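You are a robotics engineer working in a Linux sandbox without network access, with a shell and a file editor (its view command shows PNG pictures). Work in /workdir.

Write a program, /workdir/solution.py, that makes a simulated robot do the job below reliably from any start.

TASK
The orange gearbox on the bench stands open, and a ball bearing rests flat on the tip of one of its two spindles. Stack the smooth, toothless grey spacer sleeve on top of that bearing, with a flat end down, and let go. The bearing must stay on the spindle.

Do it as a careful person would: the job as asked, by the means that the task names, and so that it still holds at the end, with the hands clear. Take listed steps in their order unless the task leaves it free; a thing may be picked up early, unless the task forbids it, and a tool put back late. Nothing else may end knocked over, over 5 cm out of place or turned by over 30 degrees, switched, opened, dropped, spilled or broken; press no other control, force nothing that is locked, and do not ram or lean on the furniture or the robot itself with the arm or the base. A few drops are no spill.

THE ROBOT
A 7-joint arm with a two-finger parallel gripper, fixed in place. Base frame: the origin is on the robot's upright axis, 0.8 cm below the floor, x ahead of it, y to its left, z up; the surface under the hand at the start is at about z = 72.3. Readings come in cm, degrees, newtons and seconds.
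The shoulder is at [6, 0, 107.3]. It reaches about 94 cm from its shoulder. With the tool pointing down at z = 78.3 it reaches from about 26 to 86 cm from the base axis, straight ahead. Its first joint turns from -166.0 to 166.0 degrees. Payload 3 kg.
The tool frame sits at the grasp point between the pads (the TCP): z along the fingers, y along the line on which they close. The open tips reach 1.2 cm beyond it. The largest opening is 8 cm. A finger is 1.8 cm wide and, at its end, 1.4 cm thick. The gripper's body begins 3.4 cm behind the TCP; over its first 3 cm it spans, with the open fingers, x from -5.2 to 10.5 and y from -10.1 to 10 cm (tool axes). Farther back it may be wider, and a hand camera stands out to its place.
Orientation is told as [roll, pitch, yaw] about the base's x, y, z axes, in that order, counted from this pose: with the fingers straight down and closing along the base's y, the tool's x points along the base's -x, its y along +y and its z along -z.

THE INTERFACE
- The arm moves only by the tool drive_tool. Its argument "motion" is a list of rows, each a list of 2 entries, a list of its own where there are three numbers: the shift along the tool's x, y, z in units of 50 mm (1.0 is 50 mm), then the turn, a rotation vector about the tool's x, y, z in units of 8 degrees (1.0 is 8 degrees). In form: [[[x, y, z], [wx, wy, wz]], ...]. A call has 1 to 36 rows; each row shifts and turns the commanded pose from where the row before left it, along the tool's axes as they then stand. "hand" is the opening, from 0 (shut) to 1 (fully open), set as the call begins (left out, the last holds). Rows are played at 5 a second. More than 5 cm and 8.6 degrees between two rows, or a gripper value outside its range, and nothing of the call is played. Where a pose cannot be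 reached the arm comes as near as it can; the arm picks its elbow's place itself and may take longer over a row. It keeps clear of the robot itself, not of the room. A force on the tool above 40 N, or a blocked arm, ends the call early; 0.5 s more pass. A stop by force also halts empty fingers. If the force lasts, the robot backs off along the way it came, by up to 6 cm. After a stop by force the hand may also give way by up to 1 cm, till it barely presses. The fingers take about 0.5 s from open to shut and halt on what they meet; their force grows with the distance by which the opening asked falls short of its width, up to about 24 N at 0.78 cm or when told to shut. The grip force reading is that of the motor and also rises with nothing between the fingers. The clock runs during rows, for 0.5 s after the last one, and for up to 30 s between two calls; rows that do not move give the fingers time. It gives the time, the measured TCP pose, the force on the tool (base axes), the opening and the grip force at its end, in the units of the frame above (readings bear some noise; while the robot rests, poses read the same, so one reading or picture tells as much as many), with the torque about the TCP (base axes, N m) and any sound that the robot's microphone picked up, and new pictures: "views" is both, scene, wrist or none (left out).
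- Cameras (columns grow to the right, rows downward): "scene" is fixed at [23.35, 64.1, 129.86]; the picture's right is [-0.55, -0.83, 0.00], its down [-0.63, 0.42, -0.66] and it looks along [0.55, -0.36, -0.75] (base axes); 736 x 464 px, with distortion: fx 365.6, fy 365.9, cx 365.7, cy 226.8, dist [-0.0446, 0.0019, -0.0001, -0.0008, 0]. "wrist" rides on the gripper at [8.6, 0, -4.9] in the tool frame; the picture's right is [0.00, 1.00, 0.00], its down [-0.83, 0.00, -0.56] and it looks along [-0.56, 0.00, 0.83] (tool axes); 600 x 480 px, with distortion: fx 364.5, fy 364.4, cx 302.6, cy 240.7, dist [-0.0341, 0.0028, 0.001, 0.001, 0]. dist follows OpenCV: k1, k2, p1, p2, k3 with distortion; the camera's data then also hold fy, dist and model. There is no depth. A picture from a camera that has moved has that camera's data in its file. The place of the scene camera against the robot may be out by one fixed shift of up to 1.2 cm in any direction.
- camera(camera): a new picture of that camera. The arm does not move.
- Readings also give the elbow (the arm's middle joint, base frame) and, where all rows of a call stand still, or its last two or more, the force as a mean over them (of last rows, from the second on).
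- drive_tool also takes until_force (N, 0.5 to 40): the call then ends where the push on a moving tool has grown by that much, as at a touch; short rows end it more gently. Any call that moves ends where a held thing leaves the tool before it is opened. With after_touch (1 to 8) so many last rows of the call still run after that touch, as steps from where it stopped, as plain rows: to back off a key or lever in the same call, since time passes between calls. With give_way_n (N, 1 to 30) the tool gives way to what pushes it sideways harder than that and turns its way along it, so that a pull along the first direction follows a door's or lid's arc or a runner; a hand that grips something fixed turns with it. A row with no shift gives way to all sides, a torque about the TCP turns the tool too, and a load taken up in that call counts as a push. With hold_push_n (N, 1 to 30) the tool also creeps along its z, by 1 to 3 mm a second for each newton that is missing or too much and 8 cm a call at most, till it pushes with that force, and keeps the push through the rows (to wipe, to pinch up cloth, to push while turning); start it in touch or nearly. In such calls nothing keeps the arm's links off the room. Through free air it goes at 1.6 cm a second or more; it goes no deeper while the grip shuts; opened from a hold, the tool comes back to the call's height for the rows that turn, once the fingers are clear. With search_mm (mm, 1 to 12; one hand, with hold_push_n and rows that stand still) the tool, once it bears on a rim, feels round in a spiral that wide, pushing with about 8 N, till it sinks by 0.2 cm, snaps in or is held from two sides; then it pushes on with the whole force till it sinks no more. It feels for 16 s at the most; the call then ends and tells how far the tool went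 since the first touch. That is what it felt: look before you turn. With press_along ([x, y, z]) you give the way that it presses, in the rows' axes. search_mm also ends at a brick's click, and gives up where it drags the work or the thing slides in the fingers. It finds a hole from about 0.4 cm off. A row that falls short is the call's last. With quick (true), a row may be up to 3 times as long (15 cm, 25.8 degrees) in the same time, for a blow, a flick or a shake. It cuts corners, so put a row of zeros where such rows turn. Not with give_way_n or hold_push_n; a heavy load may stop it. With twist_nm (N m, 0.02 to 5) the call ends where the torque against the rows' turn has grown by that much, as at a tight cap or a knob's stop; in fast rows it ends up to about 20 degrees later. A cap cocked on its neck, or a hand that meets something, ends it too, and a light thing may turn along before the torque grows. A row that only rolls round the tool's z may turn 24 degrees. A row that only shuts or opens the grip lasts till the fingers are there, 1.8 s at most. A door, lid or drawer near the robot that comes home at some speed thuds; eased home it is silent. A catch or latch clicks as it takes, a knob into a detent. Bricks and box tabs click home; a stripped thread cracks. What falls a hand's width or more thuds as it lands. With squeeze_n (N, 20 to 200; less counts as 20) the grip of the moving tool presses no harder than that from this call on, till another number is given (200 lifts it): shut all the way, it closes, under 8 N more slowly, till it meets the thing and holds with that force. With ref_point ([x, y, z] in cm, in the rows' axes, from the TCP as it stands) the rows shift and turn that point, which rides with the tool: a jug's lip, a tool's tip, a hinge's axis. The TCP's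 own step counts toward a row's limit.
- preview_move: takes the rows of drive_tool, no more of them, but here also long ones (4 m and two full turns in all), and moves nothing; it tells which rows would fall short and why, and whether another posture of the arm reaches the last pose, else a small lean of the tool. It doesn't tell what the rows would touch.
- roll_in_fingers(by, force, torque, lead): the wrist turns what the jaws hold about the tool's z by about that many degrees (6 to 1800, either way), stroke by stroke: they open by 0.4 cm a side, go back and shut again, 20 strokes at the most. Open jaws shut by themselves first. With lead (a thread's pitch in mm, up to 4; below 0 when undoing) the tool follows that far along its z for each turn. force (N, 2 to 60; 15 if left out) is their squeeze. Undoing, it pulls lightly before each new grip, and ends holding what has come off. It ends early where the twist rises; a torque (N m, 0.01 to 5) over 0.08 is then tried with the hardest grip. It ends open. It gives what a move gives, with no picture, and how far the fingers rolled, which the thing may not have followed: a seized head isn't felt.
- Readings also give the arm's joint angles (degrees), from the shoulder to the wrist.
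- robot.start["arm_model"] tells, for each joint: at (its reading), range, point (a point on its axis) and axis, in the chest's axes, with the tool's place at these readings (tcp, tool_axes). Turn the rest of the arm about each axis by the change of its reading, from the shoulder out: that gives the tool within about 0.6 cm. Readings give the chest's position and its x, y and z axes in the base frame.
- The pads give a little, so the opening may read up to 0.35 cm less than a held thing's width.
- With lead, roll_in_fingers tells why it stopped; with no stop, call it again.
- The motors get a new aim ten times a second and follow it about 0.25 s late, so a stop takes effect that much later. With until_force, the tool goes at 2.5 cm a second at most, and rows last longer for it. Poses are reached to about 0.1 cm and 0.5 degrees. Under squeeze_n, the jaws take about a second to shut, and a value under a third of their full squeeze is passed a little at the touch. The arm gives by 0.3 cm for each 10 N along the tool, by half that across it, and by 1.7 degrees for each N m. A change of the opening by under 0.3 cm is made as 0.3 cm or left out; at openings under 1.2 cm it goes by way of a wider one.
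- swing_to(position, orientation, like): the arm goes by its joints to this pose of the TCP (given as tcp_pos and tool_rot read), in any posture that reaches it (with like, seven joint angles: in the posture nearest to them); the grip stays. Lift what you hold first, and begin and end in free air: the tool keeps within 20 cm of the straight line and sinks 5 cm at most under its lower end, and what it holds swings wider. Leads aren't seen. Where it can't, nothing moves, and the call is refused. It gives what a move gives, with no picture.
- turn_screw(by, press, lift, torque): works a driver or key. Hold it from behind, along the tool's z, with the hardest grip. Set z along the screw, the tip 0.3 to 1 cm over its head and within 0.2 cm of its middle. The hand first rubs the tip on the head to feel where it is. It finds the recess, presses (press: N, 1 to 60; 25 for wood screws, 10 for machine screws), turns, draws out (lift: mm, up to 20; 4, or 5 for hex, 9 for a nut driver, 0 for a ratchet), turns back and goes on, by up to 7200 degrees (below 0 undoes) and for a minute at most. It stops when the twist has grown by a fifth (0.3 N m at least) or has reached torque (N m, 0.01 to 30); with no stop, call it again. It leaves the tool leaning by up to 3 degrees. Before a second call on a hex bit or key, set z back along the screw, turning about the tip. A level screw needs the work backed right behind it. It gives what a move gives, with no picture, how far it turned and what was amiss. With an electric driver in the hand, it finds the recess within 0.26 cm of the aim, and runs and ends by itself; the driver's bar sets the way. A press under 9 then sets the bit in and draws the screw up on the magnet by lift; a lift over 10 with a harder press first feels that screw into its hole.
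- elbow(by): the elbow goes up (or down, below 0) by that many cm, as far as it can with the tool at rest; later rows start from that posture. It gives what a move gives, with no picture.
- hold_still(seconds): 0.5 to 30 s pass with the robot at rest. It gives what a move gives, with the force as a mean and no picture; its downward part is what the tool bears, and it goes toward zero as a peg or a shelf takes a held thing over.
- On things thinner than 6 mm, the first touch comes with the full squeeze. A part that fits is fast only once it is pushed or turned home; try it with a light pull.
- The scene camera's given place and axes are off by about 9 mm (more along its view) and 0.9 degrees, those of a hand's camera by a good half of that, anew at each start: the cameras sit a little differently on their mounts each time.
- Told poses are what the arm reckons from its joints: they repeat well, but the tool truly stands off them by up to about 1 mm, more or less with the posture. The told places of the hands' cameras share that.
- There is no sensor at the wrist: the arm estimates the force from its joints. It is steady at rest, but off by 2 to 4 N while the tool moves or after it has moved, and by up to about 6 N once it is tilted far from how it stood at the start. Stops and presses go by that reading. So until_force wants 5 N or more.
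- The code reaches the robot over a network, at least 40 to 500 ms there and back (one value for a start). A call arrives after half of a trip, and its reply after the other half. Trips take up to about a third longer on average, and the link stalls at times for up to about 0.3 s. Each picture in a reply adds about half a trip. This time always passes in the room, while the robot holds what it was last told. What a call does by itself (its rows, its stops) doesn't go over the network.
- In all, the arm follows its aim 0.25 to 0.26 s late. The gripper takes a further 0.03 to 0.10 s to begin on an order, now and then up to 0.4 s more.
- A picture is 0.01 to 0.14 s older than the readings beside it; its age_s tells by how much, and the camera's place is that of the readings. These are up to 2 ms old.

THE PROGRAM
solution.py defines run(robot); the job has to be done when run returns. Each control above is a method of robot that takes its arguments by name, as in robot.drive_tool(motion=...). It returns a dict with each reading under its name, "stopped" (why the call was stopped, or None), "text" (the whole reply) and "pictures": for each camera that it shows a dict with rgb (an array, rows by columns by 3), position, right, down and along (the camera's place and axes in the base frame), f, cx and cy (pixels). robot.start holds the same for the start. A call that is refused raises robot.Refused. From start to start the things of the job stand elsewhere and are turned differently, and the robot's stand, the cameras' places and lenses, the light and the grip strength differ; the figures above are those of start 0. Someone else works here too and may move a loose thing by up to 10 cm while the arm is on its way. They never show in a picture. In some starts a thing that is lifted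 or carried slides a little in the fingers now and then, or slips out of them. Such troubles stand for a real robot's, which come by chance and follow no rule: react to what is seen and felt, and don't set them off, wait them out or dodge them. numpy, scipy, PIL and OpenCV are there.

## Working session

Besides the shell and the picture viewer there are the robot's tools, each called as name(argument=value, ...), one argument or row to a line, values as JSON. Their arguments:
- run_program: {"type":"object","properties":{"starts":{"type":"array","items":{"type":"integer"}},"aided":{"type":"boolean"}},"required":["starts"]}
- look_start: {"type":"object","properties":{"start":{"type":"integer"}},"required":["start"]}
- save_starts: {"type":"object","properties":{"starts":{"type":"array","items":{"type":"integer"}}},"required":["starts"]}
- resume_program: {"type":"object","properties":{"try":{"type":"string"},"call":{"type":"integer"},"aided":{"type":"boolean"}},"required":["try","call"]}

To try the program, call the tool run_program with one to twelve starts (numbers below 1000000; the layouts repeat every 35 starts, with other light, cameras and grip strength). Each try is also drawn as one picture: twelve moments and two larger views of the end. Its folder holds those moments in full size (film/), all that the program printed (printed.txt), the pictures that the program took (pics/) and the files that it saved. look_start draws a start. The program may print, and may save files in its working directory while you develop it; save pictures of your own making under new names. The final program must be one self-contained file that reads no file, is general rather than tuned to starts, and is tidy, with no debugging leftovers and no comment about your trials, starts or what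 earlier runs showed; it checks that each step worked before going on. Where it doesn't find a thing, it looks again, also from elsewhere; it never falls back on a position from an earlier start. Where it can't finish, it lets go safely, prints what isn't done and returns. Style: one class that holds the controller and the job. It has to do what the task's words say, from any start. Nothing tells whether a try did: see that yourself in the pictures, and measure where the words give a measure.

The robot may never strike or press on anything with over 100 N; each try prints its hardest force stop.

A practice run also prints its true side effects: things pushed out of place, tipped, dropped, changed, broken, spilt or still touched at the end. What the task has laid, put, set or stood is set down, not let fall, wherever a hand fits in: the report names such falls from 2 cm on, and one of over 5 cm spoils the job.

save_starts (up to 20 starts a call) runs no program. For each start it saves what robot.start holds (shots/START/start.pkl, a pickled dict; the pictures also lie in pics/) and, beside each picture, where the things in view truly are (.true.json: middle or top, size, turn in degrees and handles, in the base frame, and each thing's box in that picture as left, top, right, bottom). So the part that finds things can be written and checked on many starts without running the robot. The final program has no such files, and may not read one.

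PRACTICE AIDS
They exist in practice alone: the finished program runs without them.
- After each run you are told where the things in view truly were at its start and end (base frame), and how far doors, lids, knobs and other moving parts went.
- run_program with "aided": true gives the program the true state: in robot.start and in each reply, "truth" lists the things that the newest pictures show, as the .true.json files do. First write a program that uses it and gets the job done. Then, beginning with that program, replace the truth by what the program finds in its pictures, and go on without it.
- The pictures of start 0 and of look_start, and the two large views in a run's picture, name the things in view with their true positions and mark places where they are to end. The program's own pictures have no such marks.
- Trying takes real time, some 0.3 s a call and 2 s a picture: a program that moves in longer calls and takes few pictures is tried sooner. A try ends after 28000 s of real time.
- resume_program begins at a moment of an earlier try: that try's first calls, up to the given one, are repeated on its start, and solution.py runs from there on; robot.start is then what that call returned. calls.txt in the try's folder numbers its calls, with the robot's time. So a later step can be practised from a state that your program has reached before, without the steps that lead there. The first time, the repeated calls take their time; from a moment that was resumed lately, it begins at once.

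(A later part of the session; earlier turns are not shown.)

run_program(
  starts=[124,125,126,127,128,129,130,131,132,133,134,135],
  aided=false,
)

```text
start 124: the program ran to its end; ended at 79 s after 23 calls; force stops 0; side effects: none; picture: runs/030_start124/film.png
truly, at the start (base frame, cm): twenty-two millimetre bearing spacer middle [43.2, 58.2, 71.6], turned -77.0 degrees; ball bearing middle [72.1, 36.8, 77.3], turned -178.0 degrees; new spur gear middle [51.3, 30.3, 71.5], turned -178.0 degrees; twenty-four-tooth timing pulley middle [52.5, 20.3, 71.5], turned -178.0 degrees; shaft coupling middle [52.8, 11.3, 72.5], turned -178.0 degrees; reducer pinion middle [52.8, 48.3, 71.8], turned -178.0 degrees; parts tray middle [52.8, 48.3, 71.8], turned -88.0 degrees; click wrench middle [77.1, 57.4, 93.9], turned to -0.0 degrees (shut 0.0, open 32.0); click wrench setting dial middle [78.1, 55.6, 92.1], turned to 0.0 degrees (shut 0.0, open 120.0)
truly, at the end (base frame, cm): twenty-two millimetre bearing spacer middle [72.1, 36.8, 79.1], turned 5.0 degrees; ball bearing middle [72.1, 36.8, 77.3], turned -178.0 degrees; new spur gear middle [51.3, 30.3, 71.5], turned -178.0 degrees; click wrench setting dial middle [78.1, 55.6, 92.1], turned to 0.0 degrees (shut 0.0, open 120.0); reducer pinion middle [52.8, 48.3, 71.8], turned -178.0 degrees; click wrench middle [77.1, 57.4, 93.9], turned to -0.0 degrees (shut 0.0, open 32.0); parts tray middle [52.8, 48.3, 71.8], turned -88.0 degrees; twenty-four-tooth timing pulley middle [52.5, 20.3, 71.5], turned -178.0 degrees; reducer cover middle [91.1, 39.1, 72.3], turned -88.0 degrees; sockets drawer middle [36.8, 34.3, 58.9], slid to 0.0 (shut 0.0, open 33.6); thumb screw middle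 [92.7, 54.8, 71.7], turned 178.0 degrees; wiping cloth middle [90.8, 15.8, 70.6], its own corners [[84.3, 24.1, 70.6], [82.6, 10.1, 70.5], [96.9, 7.6, 70.6], [98.8, 22.1, 70.8]], 100% lying open
truly, parts that move: click wrench turns from 0 (shut) to 32 (open) degrees: -0 at the start, -0 to -0 on the way, -0 at the end; click wrench setting dial turns from 0 (shut) to 120 (open) degrees: 0 at the start, 0 to 0 on the way, 0 at the end; sockets drawer slides from 0 (shut) to 336 (open) mm: 0 at the start, 0 to 0 on the way, 0 at the end; fingers drawer slides from 0 (shut) to 336 (open) mm: 0 at the start, 0 to 0 on the way, 0 at the end
Done: the spacer stands on the bearing, and the hand is clear.

start 125: the program ran to its end; ended at 77 s after 23 calls; force stops 0; side effects: none; picture: runs/030_start125/film.png
truly, at the start (base frame, cm): twenty-two millimetre bearing spacer middle [49.6, 33.9, 72.6], turned 125.0 degrees; ball bearing middle [80.5, 38.9, 78.3], turned 179.0 degrees; reducer pinion middle [61.4, 31.7, 72.8], turned 179.0 degrees; parts tray middle [61.4, 31.7, 72.7], turned -91.0 degrees; sockets drawer middle [45.2, 37.7, 59.9], slid to 0.0 (shut 0.0, open 33.6); new spur gear middle [59.2, 13.8, 72.5], turned 179.0 degrees
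truly, at the end (base frame, cm): twenty-two millimetre bearing spacer middle [80.5, 38.9, 80.1], turned -160.0 degrees; ball bearing middle [80.5, 38.9, 78.3], turned 179.0 degrees; click wrench middle [86.2, 59.3, 94.9], turned to -0.0 degrees (shut 0.0, open 32.0); reducer pinion middle [61.4, 31.7, 72.8], turned 179.0 degrees; parts tray middle [61.4, 31.7, 72.7], turned -91.0 degrees; new spur gear middle [59.2, 13.8, 72.5], turned 179.0 degrees; reducer cover middle [99.5, 40.5, 73.2], turned -91.0 degrees; thumb screw middle [101.8, 56.1, 72.7], turned 175.0 degrees; sockets drawer middle [45.2, 37.7, 59.9], slid to 0.0 (shut 0.0, open 33.6); wiping cloth middle [98.4, 17.2, 71.6], its own corners [[92.2, 25.7, 71.6], [90.0, 11.8, 71.5], [104.2, 8.8, 71.6], [106.6, 23.2, 71.8]], 100% lying open; twenty-four-tooth timing pulley middle [60.1, 3.8, 72.5], turned 179.0 degrees
truly, parts that move: sockets drawer slides from 0 (shut) to 336 (open) mm: 0 at the start, 0 to 0 on the way, 0 at the end; click wrench setting dial turns from 0 (shut) to 120 (open) degrees: 0 at the start, 0 to 0 on the way, 0 at the end; click wrench turns from 0 (shut) to 32 (open) degrees: -0 at the start, -0 to -0 on the way, -0 at the end; belt pluck button slides from 0 (shut) to 4 (open) mm: -0 at the start, -0 to -0 on the way, -0 at the end; fingers drawer slides from 0 (shut) to 336 (open) mm: 0 at the start, 0 to 0 on the way, 0 at the end
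Done: the spacer stands on the bearing, and the hand is clear.

start 126: the program ran to its end; ended at 106 s after 31 calls; force stops 0; side effects: none; picture: runs/030_start126/film.png
truly, at the start (base frame, cm): twenty-two millimetre bearing spacer middle [36.2, 50.5, 73.1], turned 2.0 degrees; ball bearing middle [70.0, 36.4, 78.8], turned -179.0 degrees; sockets drawer middle [34.7, 34.3, 60.4], slid to 0.0 (shut 0.0, open 33.6); new spur gear middle [49.1, 33.5, 73.0], turned -179.0 degrees
truly, at the end (base frame, cm): twenty-two millimetre bearing spacer middle [70.0, 36.4, 80.6], turned -30.0 degrees; ball bearing middle [70.0, 36.4, 78.8], turned -179.0 degrees; new spur gear middle [49.1, 33.5, 73.0], turned -179.0 degrees; reducer pinion middle [50.8, 51.5, 73.3], turned -179.0 degrees; parts tray middle [50.8, 51.5, 73.2], turned -89.0 degrees; twenty-four-tooth timing pulley middle [50.2, 23.5, 73.0], turned -179.0 degrees; shaft coupling middle [50.4, 14.5, 74.0], turned -179.0 degrees; reducer cover middle [89.0, 38.5, 73.7], turned -89.0 degrees; wiping cloth middle [88.5, 15.1, 72.1], its own corners [[82.1, 23.5, 72.1], [80.2, 9.5, 72.0], [94.5, 6.9, 72.1], [96.5, 21.4, 72.2]], 100% lying open
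truly, parts that move: sockets drawer slides from 0 (shut) to 336 (open) mm: 0 at the start, 0 to 0 on the way, 0 at the end; belt pluck button slides from 0 (shut) to 4 (open) mm: -0 at the start, -0 to -0 on the way, -0 at the end; click wrench turns from 0 (shut) to 32 (open) degrees: -0 at the start, -0 to -0 on the way, -0 at the end
The spacer is no longer where it was; trying again.
Done: the spacer stands on the bearing, and the hand is clear.

start 127: the program ran to its end; ended at 82 s after 23 calls; force stops 0; side effects: none; picture: runs/030_start127/film.png
truly, at the start (base frame, cm): twenty-two millimetre bearing spacer middle [33.1, 22.0, 72.8], turned 40.0 degrees; ball bearing middle [70.8, 34.2, 78.5], turned -175.0 degrees; reducer pinion middle [51.1, 42.4, 73.0], turned -175.0 degrees; parts tray middle [51.1, 42.4, 73.0], turned -85.0 degrees; new spur gear middle [50.6, 24.3, 72.7], turned -175.0 degrees; click wrench middle [74.6, 55.0, 95.1], turned to -0.0 degrees (shut 0.0, open 32.0)
truly, at the end (base frame, cm): twenty-two millimetre bearing spacer middle [70.8, 34.2, 80.3], turned 142.0 degrees; ball bearing middle [70.8, 34.2, 78.5], turned -175.0 degrees; click wrench setting dial middle [75.8, 53.3, 93.3], turned to 0.0 degrees (shut 0.0, open 120.0); click wrench middle [74.6, 55.0, 95.1], turned to -0.0 degrees (shut 0.0, open 32.0); reducer pinion middle [51.1, 42.4, 73.0], turned -175.0 degrees; parts tray middle [51.1, 42.4, 73.0], turned -85.0 degrees; new spur gear middle [50.6, 24.3, 72.7], turned -175.0 degrees; twenty-four-tooth timing pulley middle [52.4, 14.5, 72.7], turned -175.0 degrees; shaft coupling middle [53.1, 5.5, 73.7], turned -175.0 degrees; reducer cover middle [89.6, 37.6, 73.5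], turned -85.0 degrees; thumb screw middle [90.4, 53.4, 72.9], turned -179.0 degrees; sockets drawer middle [35.7, 29.7, 60.1], slid to 0.0 (shut 0.0, open 33.6); wiping cloth middle [90.7, 14.3, 71.8], its own corners [[83.7, 22.2, 71.8], [82.8, 8.1, 71.7], [97.2, 6.4, 71.8], [98.3, 21.0, 72.0]], 100% lying open
truly, parts that move: click wrench turns from 0 (shut) to 32 (open) degrees: -0 at the start, -0 to -0 on the way, -0 at the end; click wrench setting dial turns from 0 (shut) to 120 (open) degrees: 0 at the start, 0 to 0 on the way, 0 at the end; belt pluck button slides from 0 (shut) to 4 (open) mm: -0 at the start, -0 to -0 on the way, -0 at the end; sockets drawer slides from 0 (shut) to 336 (open) mm: 0 at the start, 0 to 0 on the way, 0 at the end; fingers drawer slides from 0 (shut) to 336 (open) mm: 0 at the start, 0 to 0 on the way, 0 at the end
Done: the spacer stands on the bearing, and the hand is clear.

start 128: the program ran to its end; ended at 88 s after 24 calls; force stops 0; side effects: none; picture: runs/030_start128/film.png
truly, at the start (base frame, cm): twenty-two millimetre bearing spacer middle [34.4, 30.4, 73.2], turned -161.0 degrees; ball bearing middle [83.4, 38.7, 78.9], turned 179.0 degrees; reducer pinion middle [45.7, 37.2, 73.4], turned 179.0 degrees; parts tray middle [45.7, 37.2, 73.4], turned -91.0 degrees; new spur gear middle [43.4, 19.2, 73.1], turned 179.0 degrees; twenty-four-tooth timing pulley middle [44.2, 9.2, 73.1], turned 179.0 degrees; sockets drawer middle [48.1, 37.8, 60.5], slid to 0.0 (shut 0.0, open 33.6)
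truly, at the end (base frame, cm): twenty-two millimetre bearing spacer middle [83.4, 38.7, 80.7], turned 58.0 degrees; ball bearing middle [83.4, 38.7, 78.9], turned 179.0 degrees; reducer pinion middle [45.7, 37.2, 73.4], turned 179.0 degrees; parts tray middle [45.7, 37.2, 73.4], turned -91.0 degrees; reducer cover middle [102.5, 40.1, 73.9], turned -91.0 degrees; new spur gear middle [43.4, 19.2, 73.1], turned 179.0 degrees; sockets drawer middle [48.1, 37.8, 60.5], slid to 0.0 (shut 0.0, open 33.6); wiping cloth middle [101.2, 16.8, 72.2], its own corners [[95.0, 25.4, 72.2], [92.7, 11.5, 72.1], [106.9, 8.4, 72.2], [109.4, 22.8, 72.4]], 100% lying open
truly, parts that move: sockets drawer slides from 0 (shut) to 336 (open) mm: 0 at the start, 0 to 0 on the way, 0 at the end; click wrench turns from 0 (shut) to 32 (open) degrees: -0 at the start, -0 to -0 on the way, -0 at the end; fingers drawer slides from 0 (shut) to 336 (open) mm: 0 at the start, 0 to 0 on the way, 0 at the end
Done: the spacer stands on the bearing, and the hand is clear.

start 129: the program ran to its end; ended at 88 s after 26 calls; force stops 0; side effects: none; picture: runs/030_start129/film.png
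truly, at the start (base frame, cm): twenty-two millimetre bearing spacer middle [46.4, 40.7, 73.2], turned 151.0 degrees; ball bearing middle [67.7, 46.4, 78.9], turned -174.0 degrees; new spur gear middle [36.0, 22.9, 73.1], turned -174.0 degrees; twenty-four-tooth timing pulley middle [38.0, 13.1, 73.1], turned -174.0 degrees; shaft coupling middle [38.9, 4.1, 74.1], turned -174.0 degrees; reducer pinion middle [36.2, 41.0, 73.4], turned -174.0 degrees; parts tray middle [36.2, 41.0, 73.4], turned -84.0 degrees
truly, at the end (base frame, cm): twenty-two millimetre bearing spacer middle [67.7, 46.4, 80.7], turned 7.0 degrees; ball bearing middle [67.7, 46.4, 78.9], turned -174.0 degrees; click wrench setting dial middle [72.3, 65.5, 93.7], turned to 0.0 degrees (shut 0.0, open 120.0); click wrench middle [71.1, 67.3, 95.5], turned to -0.0 degrees (shut 0.0, open 32.0); reducer pinion middle [36.2, 41.0, 73.4], turned -174.0 degrees; parts tray middle [36.2, 41.0, 73.4], turned -84.0 degrees; reducer cover middle [86.4, 50.1, 73.9], turned -84.0 degrees; new spur gear middle [36.0, 22.9, 73.1], turned -174.0 degrees; thumb screw middle [86.9, 65.9, 73.3], turned -178.0 degrees; wiping cloth middle [87.9, 26.8, 72.2], its own corners [[80.8, 34.6, 72.2], [80.2, 20.5, 72.1], [94.6, 19.1, 72.2], [95.4, 33.7, 72.4]], 100% lying open; twenty-four-tooth timing pulley middle [38.0, 13.1, 73.1], turned -174.0 degrees
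truly, parts that move: belt pluck button slides from 0 (shut) to 4 (open) mm: -0 at the start, -0 to -0 on the way, -0 at the end; click wrench setting dial turns from 0 (shut) to 120 (open) degrees: 0 at the start, 0 to 0 on the way, 0 at the end; click wrench turns from 0 (shut) to 32 (open) degrees: -0 at the start, -0 to -0 on the way, -0 at the end
Done: the spacer stands on the bearing, and the hand is clear.

start 130: the program ran to its end; ended at 92 s after 26 calls; force stops 0; side effects: none; picture: runs/030_start130/film.png
truly, at the start (base frame, cm): twenty-two millimetre bearing spacer middle [46.8, 35.0, 72.7], turned -106.0 degrees; ball bearing middle [17.9, 81.1, 78.4], turned -84.0 degrees; click wrench middle [-2.9, 84.2, 95.0], turned to -0.0 degrees (shut 0.0, open 32.0); click wrench setting dial middle [-1.2, 85.4, 93.2], turned to 0.0 degrees (shut 0.0, open 120.0); reducer pinion middle [26.1, 62.9, 72.9], turned -84.0 degrees; parts tray middle [26.1, 62.9, 72.9], turned 6.0 degrees
truly, at the end (base frame, cm): twenty-two millimetre bearing spacer middle [17.9, 81.1, 80.2], turned 57.0 degrees; ball bearing middle [17.9, 81.1, 78.4], turned -84.0 degrees; click wrench middle [-2.9, 84.2, 95.0], turned to -0.0 degrees (shut 0.0, open 32.0); reducer pinion middle [26.1, 62.9, 72.9], turned -84.0 degrees; parts tray middle [26.1, 62.9, 72.9], turned 6.0 degrees; new spur gear middle [44.2, 62.9, 72.6], turned -84.0 degrees; reducer cover middle [14.0, 99.7, 73.4], turned 6.0 degrees; sockets drawer middle [23.5, 46.1, 60.0], slid to 0.0 (shut 0.0, open 33.6); twenty-four-tooth timing pulley middle [54.1, 65.0, 72.6], turned -84.0 degrees; wiping cloth middle [37.3, 101.5, 71.7], its own corners [[29.6, 94.3, 71.7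], [43.7, 93.8, 71.6], [45.0, 108.3, 71.7], [30.3, 108.9, 71.9]], 100% lying open
truly, parts that move: click wrench turns from 0 (shut) to 32 (open) degrees: -0 at the start, -0 to -0 on the way, -0 at the end; click wrench setting dial turns from 0 (shut) to 120 (open) degrees: 0 at the start, 0 to 0 on the way, 0 at the end; sockets drawer slides from 0 (shut) to 336 (open) mm: 0 at the start, 0 to 0 on the way, 0 at the end; belt pluck button slides from 0 (shut) to 4 (open) mm: -0 at the start, -0 to -0 on the way, -0 at the end; fingers drawer slides from 0 (shut) to 336 (open) mm: 0 at the start, 0 to 0 on the way, 0 at the end; screws drawer slides from 0 (shut) to 336 (open) mm: 0 at the start, 0 to 0 on the way, 0 at the end; flanges drawer slides from 0 (shut) to 336 (open) mm: 0 at the start, 0 to 0 on the way, 0 at the end
Done: the spacer stands on the bearing, and the hand is clear.

start 131: the program ran to its end; ended at 24 s after 7 calls; force stops 1, the hardest at 78 N; side effects: none; picture: runs/030_start131/film.png
truly, at the start (base frame, cm): twenty-two millimetre bearing spacer middle [65.8, 14.8, 73.0], turned -88.0 degrees; ball bearing middle [59.6, 58.0, 78.7], turned -96.0 degrees
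truly, at the end (base frame, cm): twenty-two millimetre bearing spacer middle [65.8, 14.8, 73.0], turned -88.0 degrees; ball bearing middle [59.6, 58.0, 78.7], turned -96.0 degrees; click wrench middle [39.8, 65.5, 95.3], turned to -0.0 degrees (shut 0.0, open 32.0); click wrench setting dial middle [41.7, 66.4, 93.6], turned to 0.0 degrees (shut 0.0, open 120.0); reducer pinion middle [52.1, 39.7, 73.2], turned -96.0 degrees; parts tray middle [52.1, 39.7, 73.2], turned -6.0 degrees; thumb screw middle [44.3, 80.7, 73.2], turned -100.0 degrees; reducer cover middle [59.7, 77.1, 73.7], turned -6.0 degrees; new spur gear middle [69.8, 35.8, 72.9], turned -96.0 degrees
truly, parts that move: click wrench turns from 0 (shut) to 32 (open) degrees: -0 at the start, -0 to -0 on the way, -0 at the end; click wrench setting dial turns from 0 (shut) to 120 (open) degrees: 0 at the start, 0 to 0 on the way, 0 at the end
Not done: the spacer is not stacked on the bearing, because the arm met something on its way.

start 132: the program ran to its end; ended at 209 s after 56 calls; force stops 0; side effects: none; picture: runs/030_start132/film.png
truly, at the start (base frame, cm): twenty-two millimetre bearing spacer middle [29.0, 35.4, 72.4], turned 151.0 degrees; ball bearing middle [69.7, 34.5, 78.1], turned -178.0 degrees; reducer pinion middle [40.2, 31.4, 72.6], turned -178.0 degrees; new spur gear middle [38.8, 13.3, 72.3], turned -178.0 degrees; parts tray middle [40.2, 31.4, 72.6], turned -88.0 degrees; twenty-four-tooth timing pulley middle [40.1, 3.3, 72.3], turned -178.0 degrees; shaft coupling middle [40.4, -5.6, 73.3], turned -178.0 degrees
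truly, at the end (base frame, cm): twenty-two millimetre bearing spacer middle [69.7, 34.5, 80.0], turned 150.0 degrees; ball bearing middle [69.7, 34.5, 78.1], turned -178.0 degrees; click wrench setting dial middle [75.6, 53.3, 93.0], turned to 0.0 degrees (shut 0.0, open 120.0); click wrench middle [74.6, 55.1, 94.7], turned to -0.0 degrees (shut 0.0, open 32.0); reducer pinion middle [40.2, 31.4, 72.6], turned -178.0 degrees; parts tray middle [40.2, 31.4, 72.6], turned -88.0 degrees; new spur gear middle [38.8, 13.3, 72.3], turned -178.0 degrees; reducer cover middle [88.7, 36.9, 73.1], turned -88.0 degrees; thumb screw middle [90.2, 52.6, 72.6], turned 178.0 degrees; twenty-four-tooth timing pulley middle [40.1, 3.3, 72.3], turned -178.0 degrees; wiping cloth middle [88.5, 13.5, 71.4], its own corners [[82.0, 21.8, 71.4], [80.4, 7.8, 71.3], [94.7, 5.4, 71.4], [96.5, 19.9, 71.6]], 100% lying open
truly, parts that move: belt pluck button slides from 0 (shut) to 4 (open) mm: -0 at the start, -0 to -0 on the way, -0 at the end; click wrench setting dial turns from 0 (shut) to 120 (open) degrees: 0 at the start, 0 to 0 on the way, 0 at the end; click wrench turns from 0 (shut) to 32 (open) degrees: -0 at the start, -0 to -0 on the way, -0 at the end
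The spacer has slipped out of the fingers; trying again.
The spacer has to be set upright first; trying again.
The spacer does not sit true on the bearing; trying again.
Done: the spacer stands on the bearing, and the hand is clear.

start 133: the program ran to its end; ended at 94 s after 28 calls; force stops 0; side effects: none; picture: runs/030_start133/film.png
truly, at the start (base frame, cm): twenty-two millimetre bearing spacer middle [46.5, 34.4, 72.4], turned -49.0 degrees; ball bearing middle [15.6, 78.1, 78.1], turned -87.0 degrees; reducer pinion middle [19.3, 43.2, 72.6], turned -87.0 degrees; parts tray middle [19.3, 43.2, 72.6], turned 3.0 degrees; new spur gear middle [37.4, 42.0, 72.3], turned -87.0 degrees; twenty-four-tooth timing pulley middle [47.3, 43.5, 72.3], turned -87.0 degrees; shaft coupling middle [56.3, 43.9, 73.3], turned -87.0 degrees; sockets drawer middle [18.7, 42.9, 59.7], slid to 0.0 (shut 0.0, open 33.6)
truly, at the end (base frame, cm): twenty-two millimetre bearing spacer middle [15.6, 78.1, 79.9], turned 94.0 degrees; ball bearing middle [15.6, 78.1, 78.1], turned -87.0 degrees; reducer pinion middle [19.3, 43.2, 72.6], turned -87.0 degrees; parts tray middle [19.3, 43.2, 72.6], turned 3.0 degrees; reducer cover middle [13.0, 97.0, 73.1], turned 3.0 degrees; wiping cloth middle [36.3, 97.2, 71.4], its own corners [[28.1, 90.5, 71.4], [42.1, 89.1, 71.3], [44.4, 103.4, 71.4], [29.8, 105.0, 71.6]], 100% lying open; twenty-four-tooth timing pulley middle [47.3, 43.5, 72.3], turned -87.0 degrees; belt pluck button middle [55.8, 78.4, 73.6], slid to -0.0 (shut 0.0, open 0.4)
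truly, parts that move: sockets drawer slides from 0 (shut) to 336 (open) mm: 0 at the start, 0 to 0 on the way, 0 at the end; click wrench turns from 0 (shut) to 32 (open) degrees: -0 at the start, -0 to -0 on the way, -0 at the end; belt pluck button slides from 0 (shut) to 4 (open) mm: -0 at the start, -0 to -0 on the way, -0 at the end; screws drawer slides from 0 (shut) to 336 (open) mm: 0 at the start, 0 to 0 on the way, 0 at the end
The spacer does not sit true on the bearing; trying again.
Done: the spacer stands on the bearing, and the hand is clear.

start 134: the program ran to its end; ended at 89 s after 24 calls; force stops 0; side effects: none; picture: runs/030_start134/film.png
truly, at the start (base frame, cm): twenty-two millimetre bearing spacer middle [29.5, 52.0, 72.9], turned -21.0 degrees; ball bearing middle [75.3, 41.5, 78.6], turned 175.0 degrees; new spur gear middle [53.7, 34.5, 72.8], turned 175.0 degrees; twenty-four-tooth timing pulley middle [53.9, 24.5, 72.8], turned 175.0 degrees; reducer pinion middle [57.1, 52.3, 73.1], turned 175.0 degrees; parts tray middle [57.1, 52.3, 73.0], turned -95.0 degrees; shaft coupling middle [53.1, 15.5, 73.8], turned 175.0 degrees; sockets drawer middle [40.0, 42.7, 60.2], slid to 0.0 (shut 0.0, open 33.6)
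truly, at the end (base frame, cm): twenty-two millimetre bearing spacer middle [75.2, 41.5, 80.4], turned 157.0 degrees; ball bearing middle [75.3, 41.5, 78.6], turned 175.0 degrees; new spur gear middle [53.7, 34.5, 72.8], turned 175.0 degrees; reducer pinion middle [57.1, 52.3, 73.1], turned 175.0 degrees; parts tray middle [57.1, 52.3, 73.0], turned -95.0 degrees; click wrench setting dial middle [83.3, 59.4, 93.4], turned to 0.0 degrees (shut 0.0, open 120.0); click wrench middle [82.4, 61.4, 95.1], turned to -0.0 degrees (shut 0.0, open 32.0); twenty-four-tooth timing pulley middle [53.9, 24.5, 72.8], turned 175.0 degrees; shaft coupling middle [53.1, 15.5, 73.8], turned 175.0 degrees; reducer cover middle [94.4, 41.7, 73.5], turned -95.0 degrees; wiping cloth middle [91.6, 18.5, 71.9], its own corners [[86.1, 27.5, 71.9], [82.9, 13.8, 71.8], [96.8, 9.7, 71.9], [100.2, 24.0, 72.0]], 100% lying open; sockets drawer middle [40.0, 42.7, 60.2], slid to 0.0 (shut 0.0, open 33.6); thumb screw middle [97.7, 57.2, 73.0], turned 172.0 degrees; belt pluck button middle [70.5, 1.5, 74.0], slid to -0.0 (shut 0.0, open 0.4)
truly, parts that move: sockets drawer slides from 0 (shut) to 336 (open) mm: 0 at the start, 0 to 0 on the way, 0 at the end; belt pluck button slides from 0 (shut) to 4 (open) mm: -0 at the start, -0 to -0 on the way, -0 at the end; click wrench setting dial turns from 0 (shut) to 120 (open) degrees: 0 at the start, 0 to 0 on the way, 0 at the end; click wrench turns from 0 (shut) to 32 (open) degrees: -0 at the start, -0 to -0 on the way, -0 at the end; fingers drawer slides from 0 (shut) to 336 (open) mm: 0 at the start, 0 to 0 on the way, 0 at the end
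Done: the spacer stands on the bearing, and the hand is clear.

start 135: the program ran to its end; ended at 103 s after 31 calls; force stops 0; side effects: none; picture: runs/030_start135/film.png
truly, at the start (base frame, cm): twenty-two millimetre bearing spacer middle [35.2, 47.7, 72.9], turned 71.0 degrees; ball bearing middle [81.8, 45.8, 78.6], turned -180.0 degrees; reducer pinion middle [59.5, 43.4, 73.1], turned -180.0 degrees; parts tray middle [59.5, 43.4, 73.0], turned -90.0 degrees; new spur gear middle [57.7, 25.4, 72.8], turned -180.0 degrees; sockets drawer middle [46.5, 43.9, 60.2], slid to 0.0 (shut 0.0, open 33.6); twenty-four-tooth timing pulley middle [58.7, 15.4, 72.8], turned -180.0 degrees
truly, at the end (base frame, cm): twenty-two millimetre bearing spacer middle [81.8, 45.8, 80.4], turned 97.0 degrees; ball bearing middle [81.8, 45.8, 78.6], turned -180.0 degrees; click wrench setting dial middle [88.2, 64.4, 93.4], turned to 0.0 degrees (shut 0.0, open 120.0); reducer pinion middle [59.5, 43.4, 73.1], turned -180.0 degrees; parts tray middle [59.5, 43.4, 73.0], turned -90.0 degrees; click wrench middle [87.1, 66.2, 95.1], turned to -0.0 degrees (shut 0.0, open 32.0); new spur gear middle [57.7, 25.4, 72.8], turned -180.0 degrees; reducer cover middle [100.8, 47.7, 73.5], turned -90.0 degrees; twenty-four-tooth timing pulley middle [58.7, 15.4, 72.8], turned -180.0 degrees; thumb screw middle [102.7, 63.4, 73.0], turned 177.0 degrees; sockets drawer middle [46.5, 43.9, 60.2], slid to 0.0 (shut 0.0, open 33.6); wiping cloth middle [100.1, 24.4, 71.9], its own corners [[93.8, 32.8, 71.9], [91.8, 18.9, 71.8], [106.0, 16.1, 71.9], [108.2, 30.6, 72.0]], 100% lying open
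truly, parts that move: sockets drawer slides from 0 (shut) to 336 (open) mm: 0 at the start, 0 to 0 on the way, 0 at the end; click wrench setting dial turns from 0 (shut) to 120 (open) degrees: 0 at the start, 0 to 0 on the way, 0 at the end; click wrench turns from 0 (shut) to 32 (open) degrees: -0 at the start, -0 to -0 on the way, -0 at the end; belt pluck button slides from 0 (shut) to 4 (open) mm: -0 at the start, -0 to -0 on the way, -0 at the end; fingers drawer slides from 0 (shut) to 336 (open) mm: 0 at the start, 0 to 0 on the way, 0 at the end
The spacer is no longer where it was; trying again.
Done: the spacer stands on the bearing, and the hand is clear.
```

View /workdir/runs/030_start131/film.png

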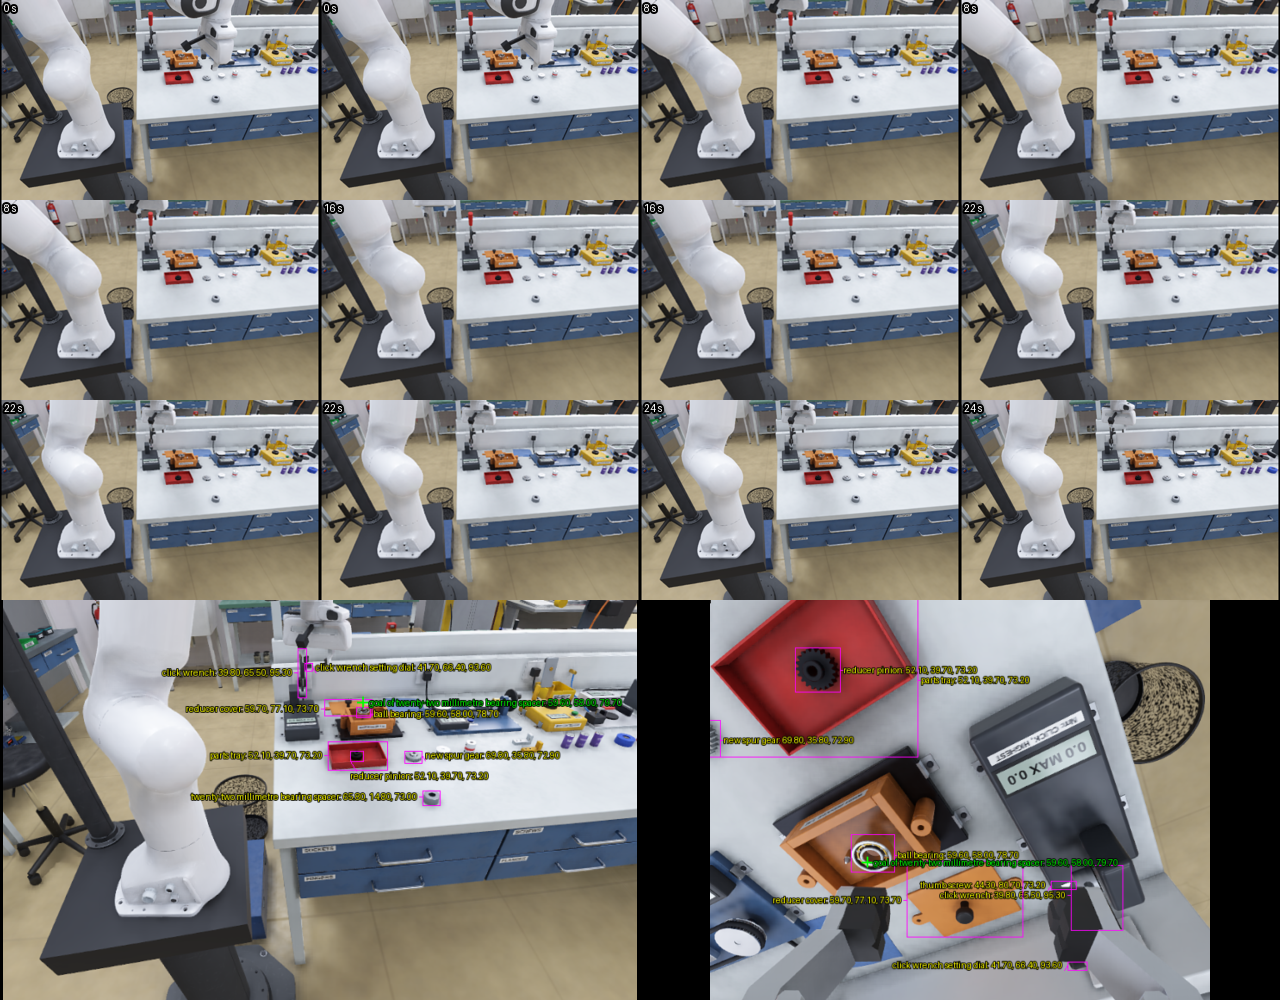

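```bash
cd /workdir; cat runs/030_start131/calls.txt; ls runs/030_start131/pics runs/030_start131/film; for f in runs/030_start131/pics/*wrist.json; do cut -c1-170 $f; echo; done; ls -d runs/* | sed 's/.*start//' | awk '{print $1%35}' | sort -n | uniq -c | awk '{printf "%s:%s ",$2,$1}'; cat ik.py
```

```text
1 3.0 s drive_tool
2 7.5 s drive_tool
3 11.2 s drive_tool
4 15.7 s drive_tool
5 20.2 s drive_tool
6 22.4 s drive_tool
7 23.9 s drive_tool
runs/030_start131/film:
00_0s.png
01_0s.png
02_8s.png
03_8s.png
04_8s.png
05_16s.png
06_16s.png
07_22s.png
08_22s.png
09_22s.png
10_24s.png
11_24s.png

runs/030_start131/pics:
000_scene.json
000_scene.png
000_wrist.json
000_wrist.png
001_wrist.json
001_wrist.png
002_wrist.json
002_wrist.png
004_wrist.json
004_wrist.png
005_wrist.json
005_wrist.png
007_wrist.json
007_wrist.png
{"position": [43.38, 4.06, 106.67], "right": [0.0011, 1.0, -0.0014], "down": [0.827, -0.0001, 0.5623], "along": [0.5623, -0.0019, -0.827], "f": 364.5, "cx": 302.6, "cy": 

{"position": [40.59, 3.05, 115.29], "right": [-0.088, 0.9961, 0.0018], "down": [0.7151, 0.0619, 0.6963], "along": [0.6935, 0.0625, -0.7178], "f": 364.5, "cx": 302.6, "cy"

{"position": [28.2, 26.54, 115.29], "right": [-0.7687, 0.6398, -0.0008], "down": [0.4605, 0.5541, 0.6934], "along": [0.444, 0.5326, -0.7205], "f": 364.5, "cx": 302.6, "cy

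{"position": [40.97, 14.4, 119.65], "right": [-0.384, 0.9233, 0.0012], "down": [0.9013, 0.3747, 0.2172], "along": [0.2001, 0.0845, -0.9761], "f": 364.5, "cx": 302.6, "cy"

{"position": [17.48, 36.13, 119.72], "right": [-0.9532, 0.3024, -0.0028], "down": [0.2949, 0.9316, 0.2126], "along": [0.0669, 0.2018, -0.9772], "f": 364.5, "cx": 302.6, "

{"position": [37.59, 45.04, 105.33], "right": [-0.8209, 0.5711, -0.0005], "down": [0.4906, 0.7057, 0.5112], "along": [0.2923, 0.4195, -0.8594], "f": 364.5, "cx": 302.6, "

0:6 1:8 2:6 3:7 4:3 5:3 6:4 7:4 8:5 9:6 10:6 11:4 12:4 13:5 14:2 15:3 16:7 17:3 18:4 19:3 20:2 21:3 22:2 23:6 24:3 25:3 26:2 27:4 28:2 29:3 30:10 31:2 32:2 33:2 34:2 import sys,pickle,glob; sys.path.insert(0,'src')
from a_vision import *
def rod(a,t):
    K=np.array([[0,-a[2],a[1]],[a[2],0,-a[0]],[-a[1],a[0],0]]); return np.eye(3)+np.sin(t)*K+(1-np.cos(t))*K@K
class Arm:
    def __init__(s,start):
        m=start['arm_model']; s.at=np.radians(m['at']); s.lim=np.radians(m['range']); s.c=np.array(start['chest position'])
        s.P=np.array(m['point']); s.A=normed(np.array(m['axis'])); s.tcp=np.array(m['tcp']); s.T=np.array(m['tool_axes']).T
    def fk(s,q):
        R=np.eye(3); t=np.zeros(3); A=[];P=[]
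        for i in range(7):
            A.append(R@s.A[i]); P.append(R@s.P[i]+t); r=rod(s.A[i],q[i]-s.at[i]); t=t+R@(s.P[i]-r@s.P[i]); R=R@r
        p=R@s.tcp+t; A=np.array(A);P=np.array(P); s.pts=P+s.c
        return p+s.c,R@s.T,np.vstack([np.cross(A,p-P).T/100,A.T])
    def solve(s,q,p,R,W=np.ones(7),bias=None,n=4):
        for it in range(n):
            p0,R0,J=s.fk(q); E=R@R0.T
            e=np.r_[(p-p0)/100,np.array([E[2,1]-E[1,2],E[0,2]-E[2,0],E[1,0]-E[0,1]])/2]
            w=W.copy()
            for _ in range(3):
                Jp=(w[:,None]*J.T)@np.linalg.inv((J*w)@J.T+1e-5*np.eye(6)); d=Jp@e
                if bias is not None and it==0: b=bias(q)*(w>0); d=d+b-Jp@(J@b)
                out=(q+d<s.lim[:,0])|(q+d>s.lim[:,1])
                if not (out&(w>0)).any(): break
                w[out]=0
            q=np.clip(q+d*min(1,.3/(abs(d).max()+1e-9)),*s.lim.T)
        return q,np.linalg.norm(e[:3])*100+np.linalg.norm(e[3:])*20
    def play(s,q,rows,sub=2,**k):
        p,R,_=s.fk(q); worst=0; s.trace=[]
        for d,w in rows:
            if not np.any(d) and not np.any(w): continue
            d=R@np.array(d)*5/sub; r=Rotation.from_rotvec(np.array(w)*8/sub,degrees=True).as_matrix()
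            for _ in range(sub): p=p+d; R=R@r; q,e=s.solve(q,p,R,**k); worst=max(worst,e)
            s.trace.append(q)
        return q,worst
if __name__=='__main__':
    D=[]
    for d in sorted(glob.glob('runs/01[123]*')):
        L=pickle.load(open(d+'/log.pkl','rb')); a=Arm(L[0])
        for l0,l in zip(L,L[1:]):
            if l['stopped'] or 'out of reach' in l['text']: continue
            q0,q1=np.radians(l0['joint angles']),np.radians(l['joint angles'])
            if abs(q1-q0).max()>.1: D.append((d[5:],l['clock'],l['tag'],a,q0,l['args']['motion'],q1))
    pickle.dump([(x[0],x[1],x[2],x[3].__dict__,*x[4:]) for x in D],open('ikdata.pkl','wb'))
    E=[]
    for n,c,tag,a,q0,rows,q1 in D:
        q,_=a.play(q0,rows); e=np.degrees(abs(q-q1).max()); E.append(e)
        if e>25: print(n,c,tag,len(rows),*[np.degrees(x).round().astype(int).tolist() for x in (q0,q1,q)])
    print(len(E),np.percentile(E,[25,50,75,90,97]).round(1))
```

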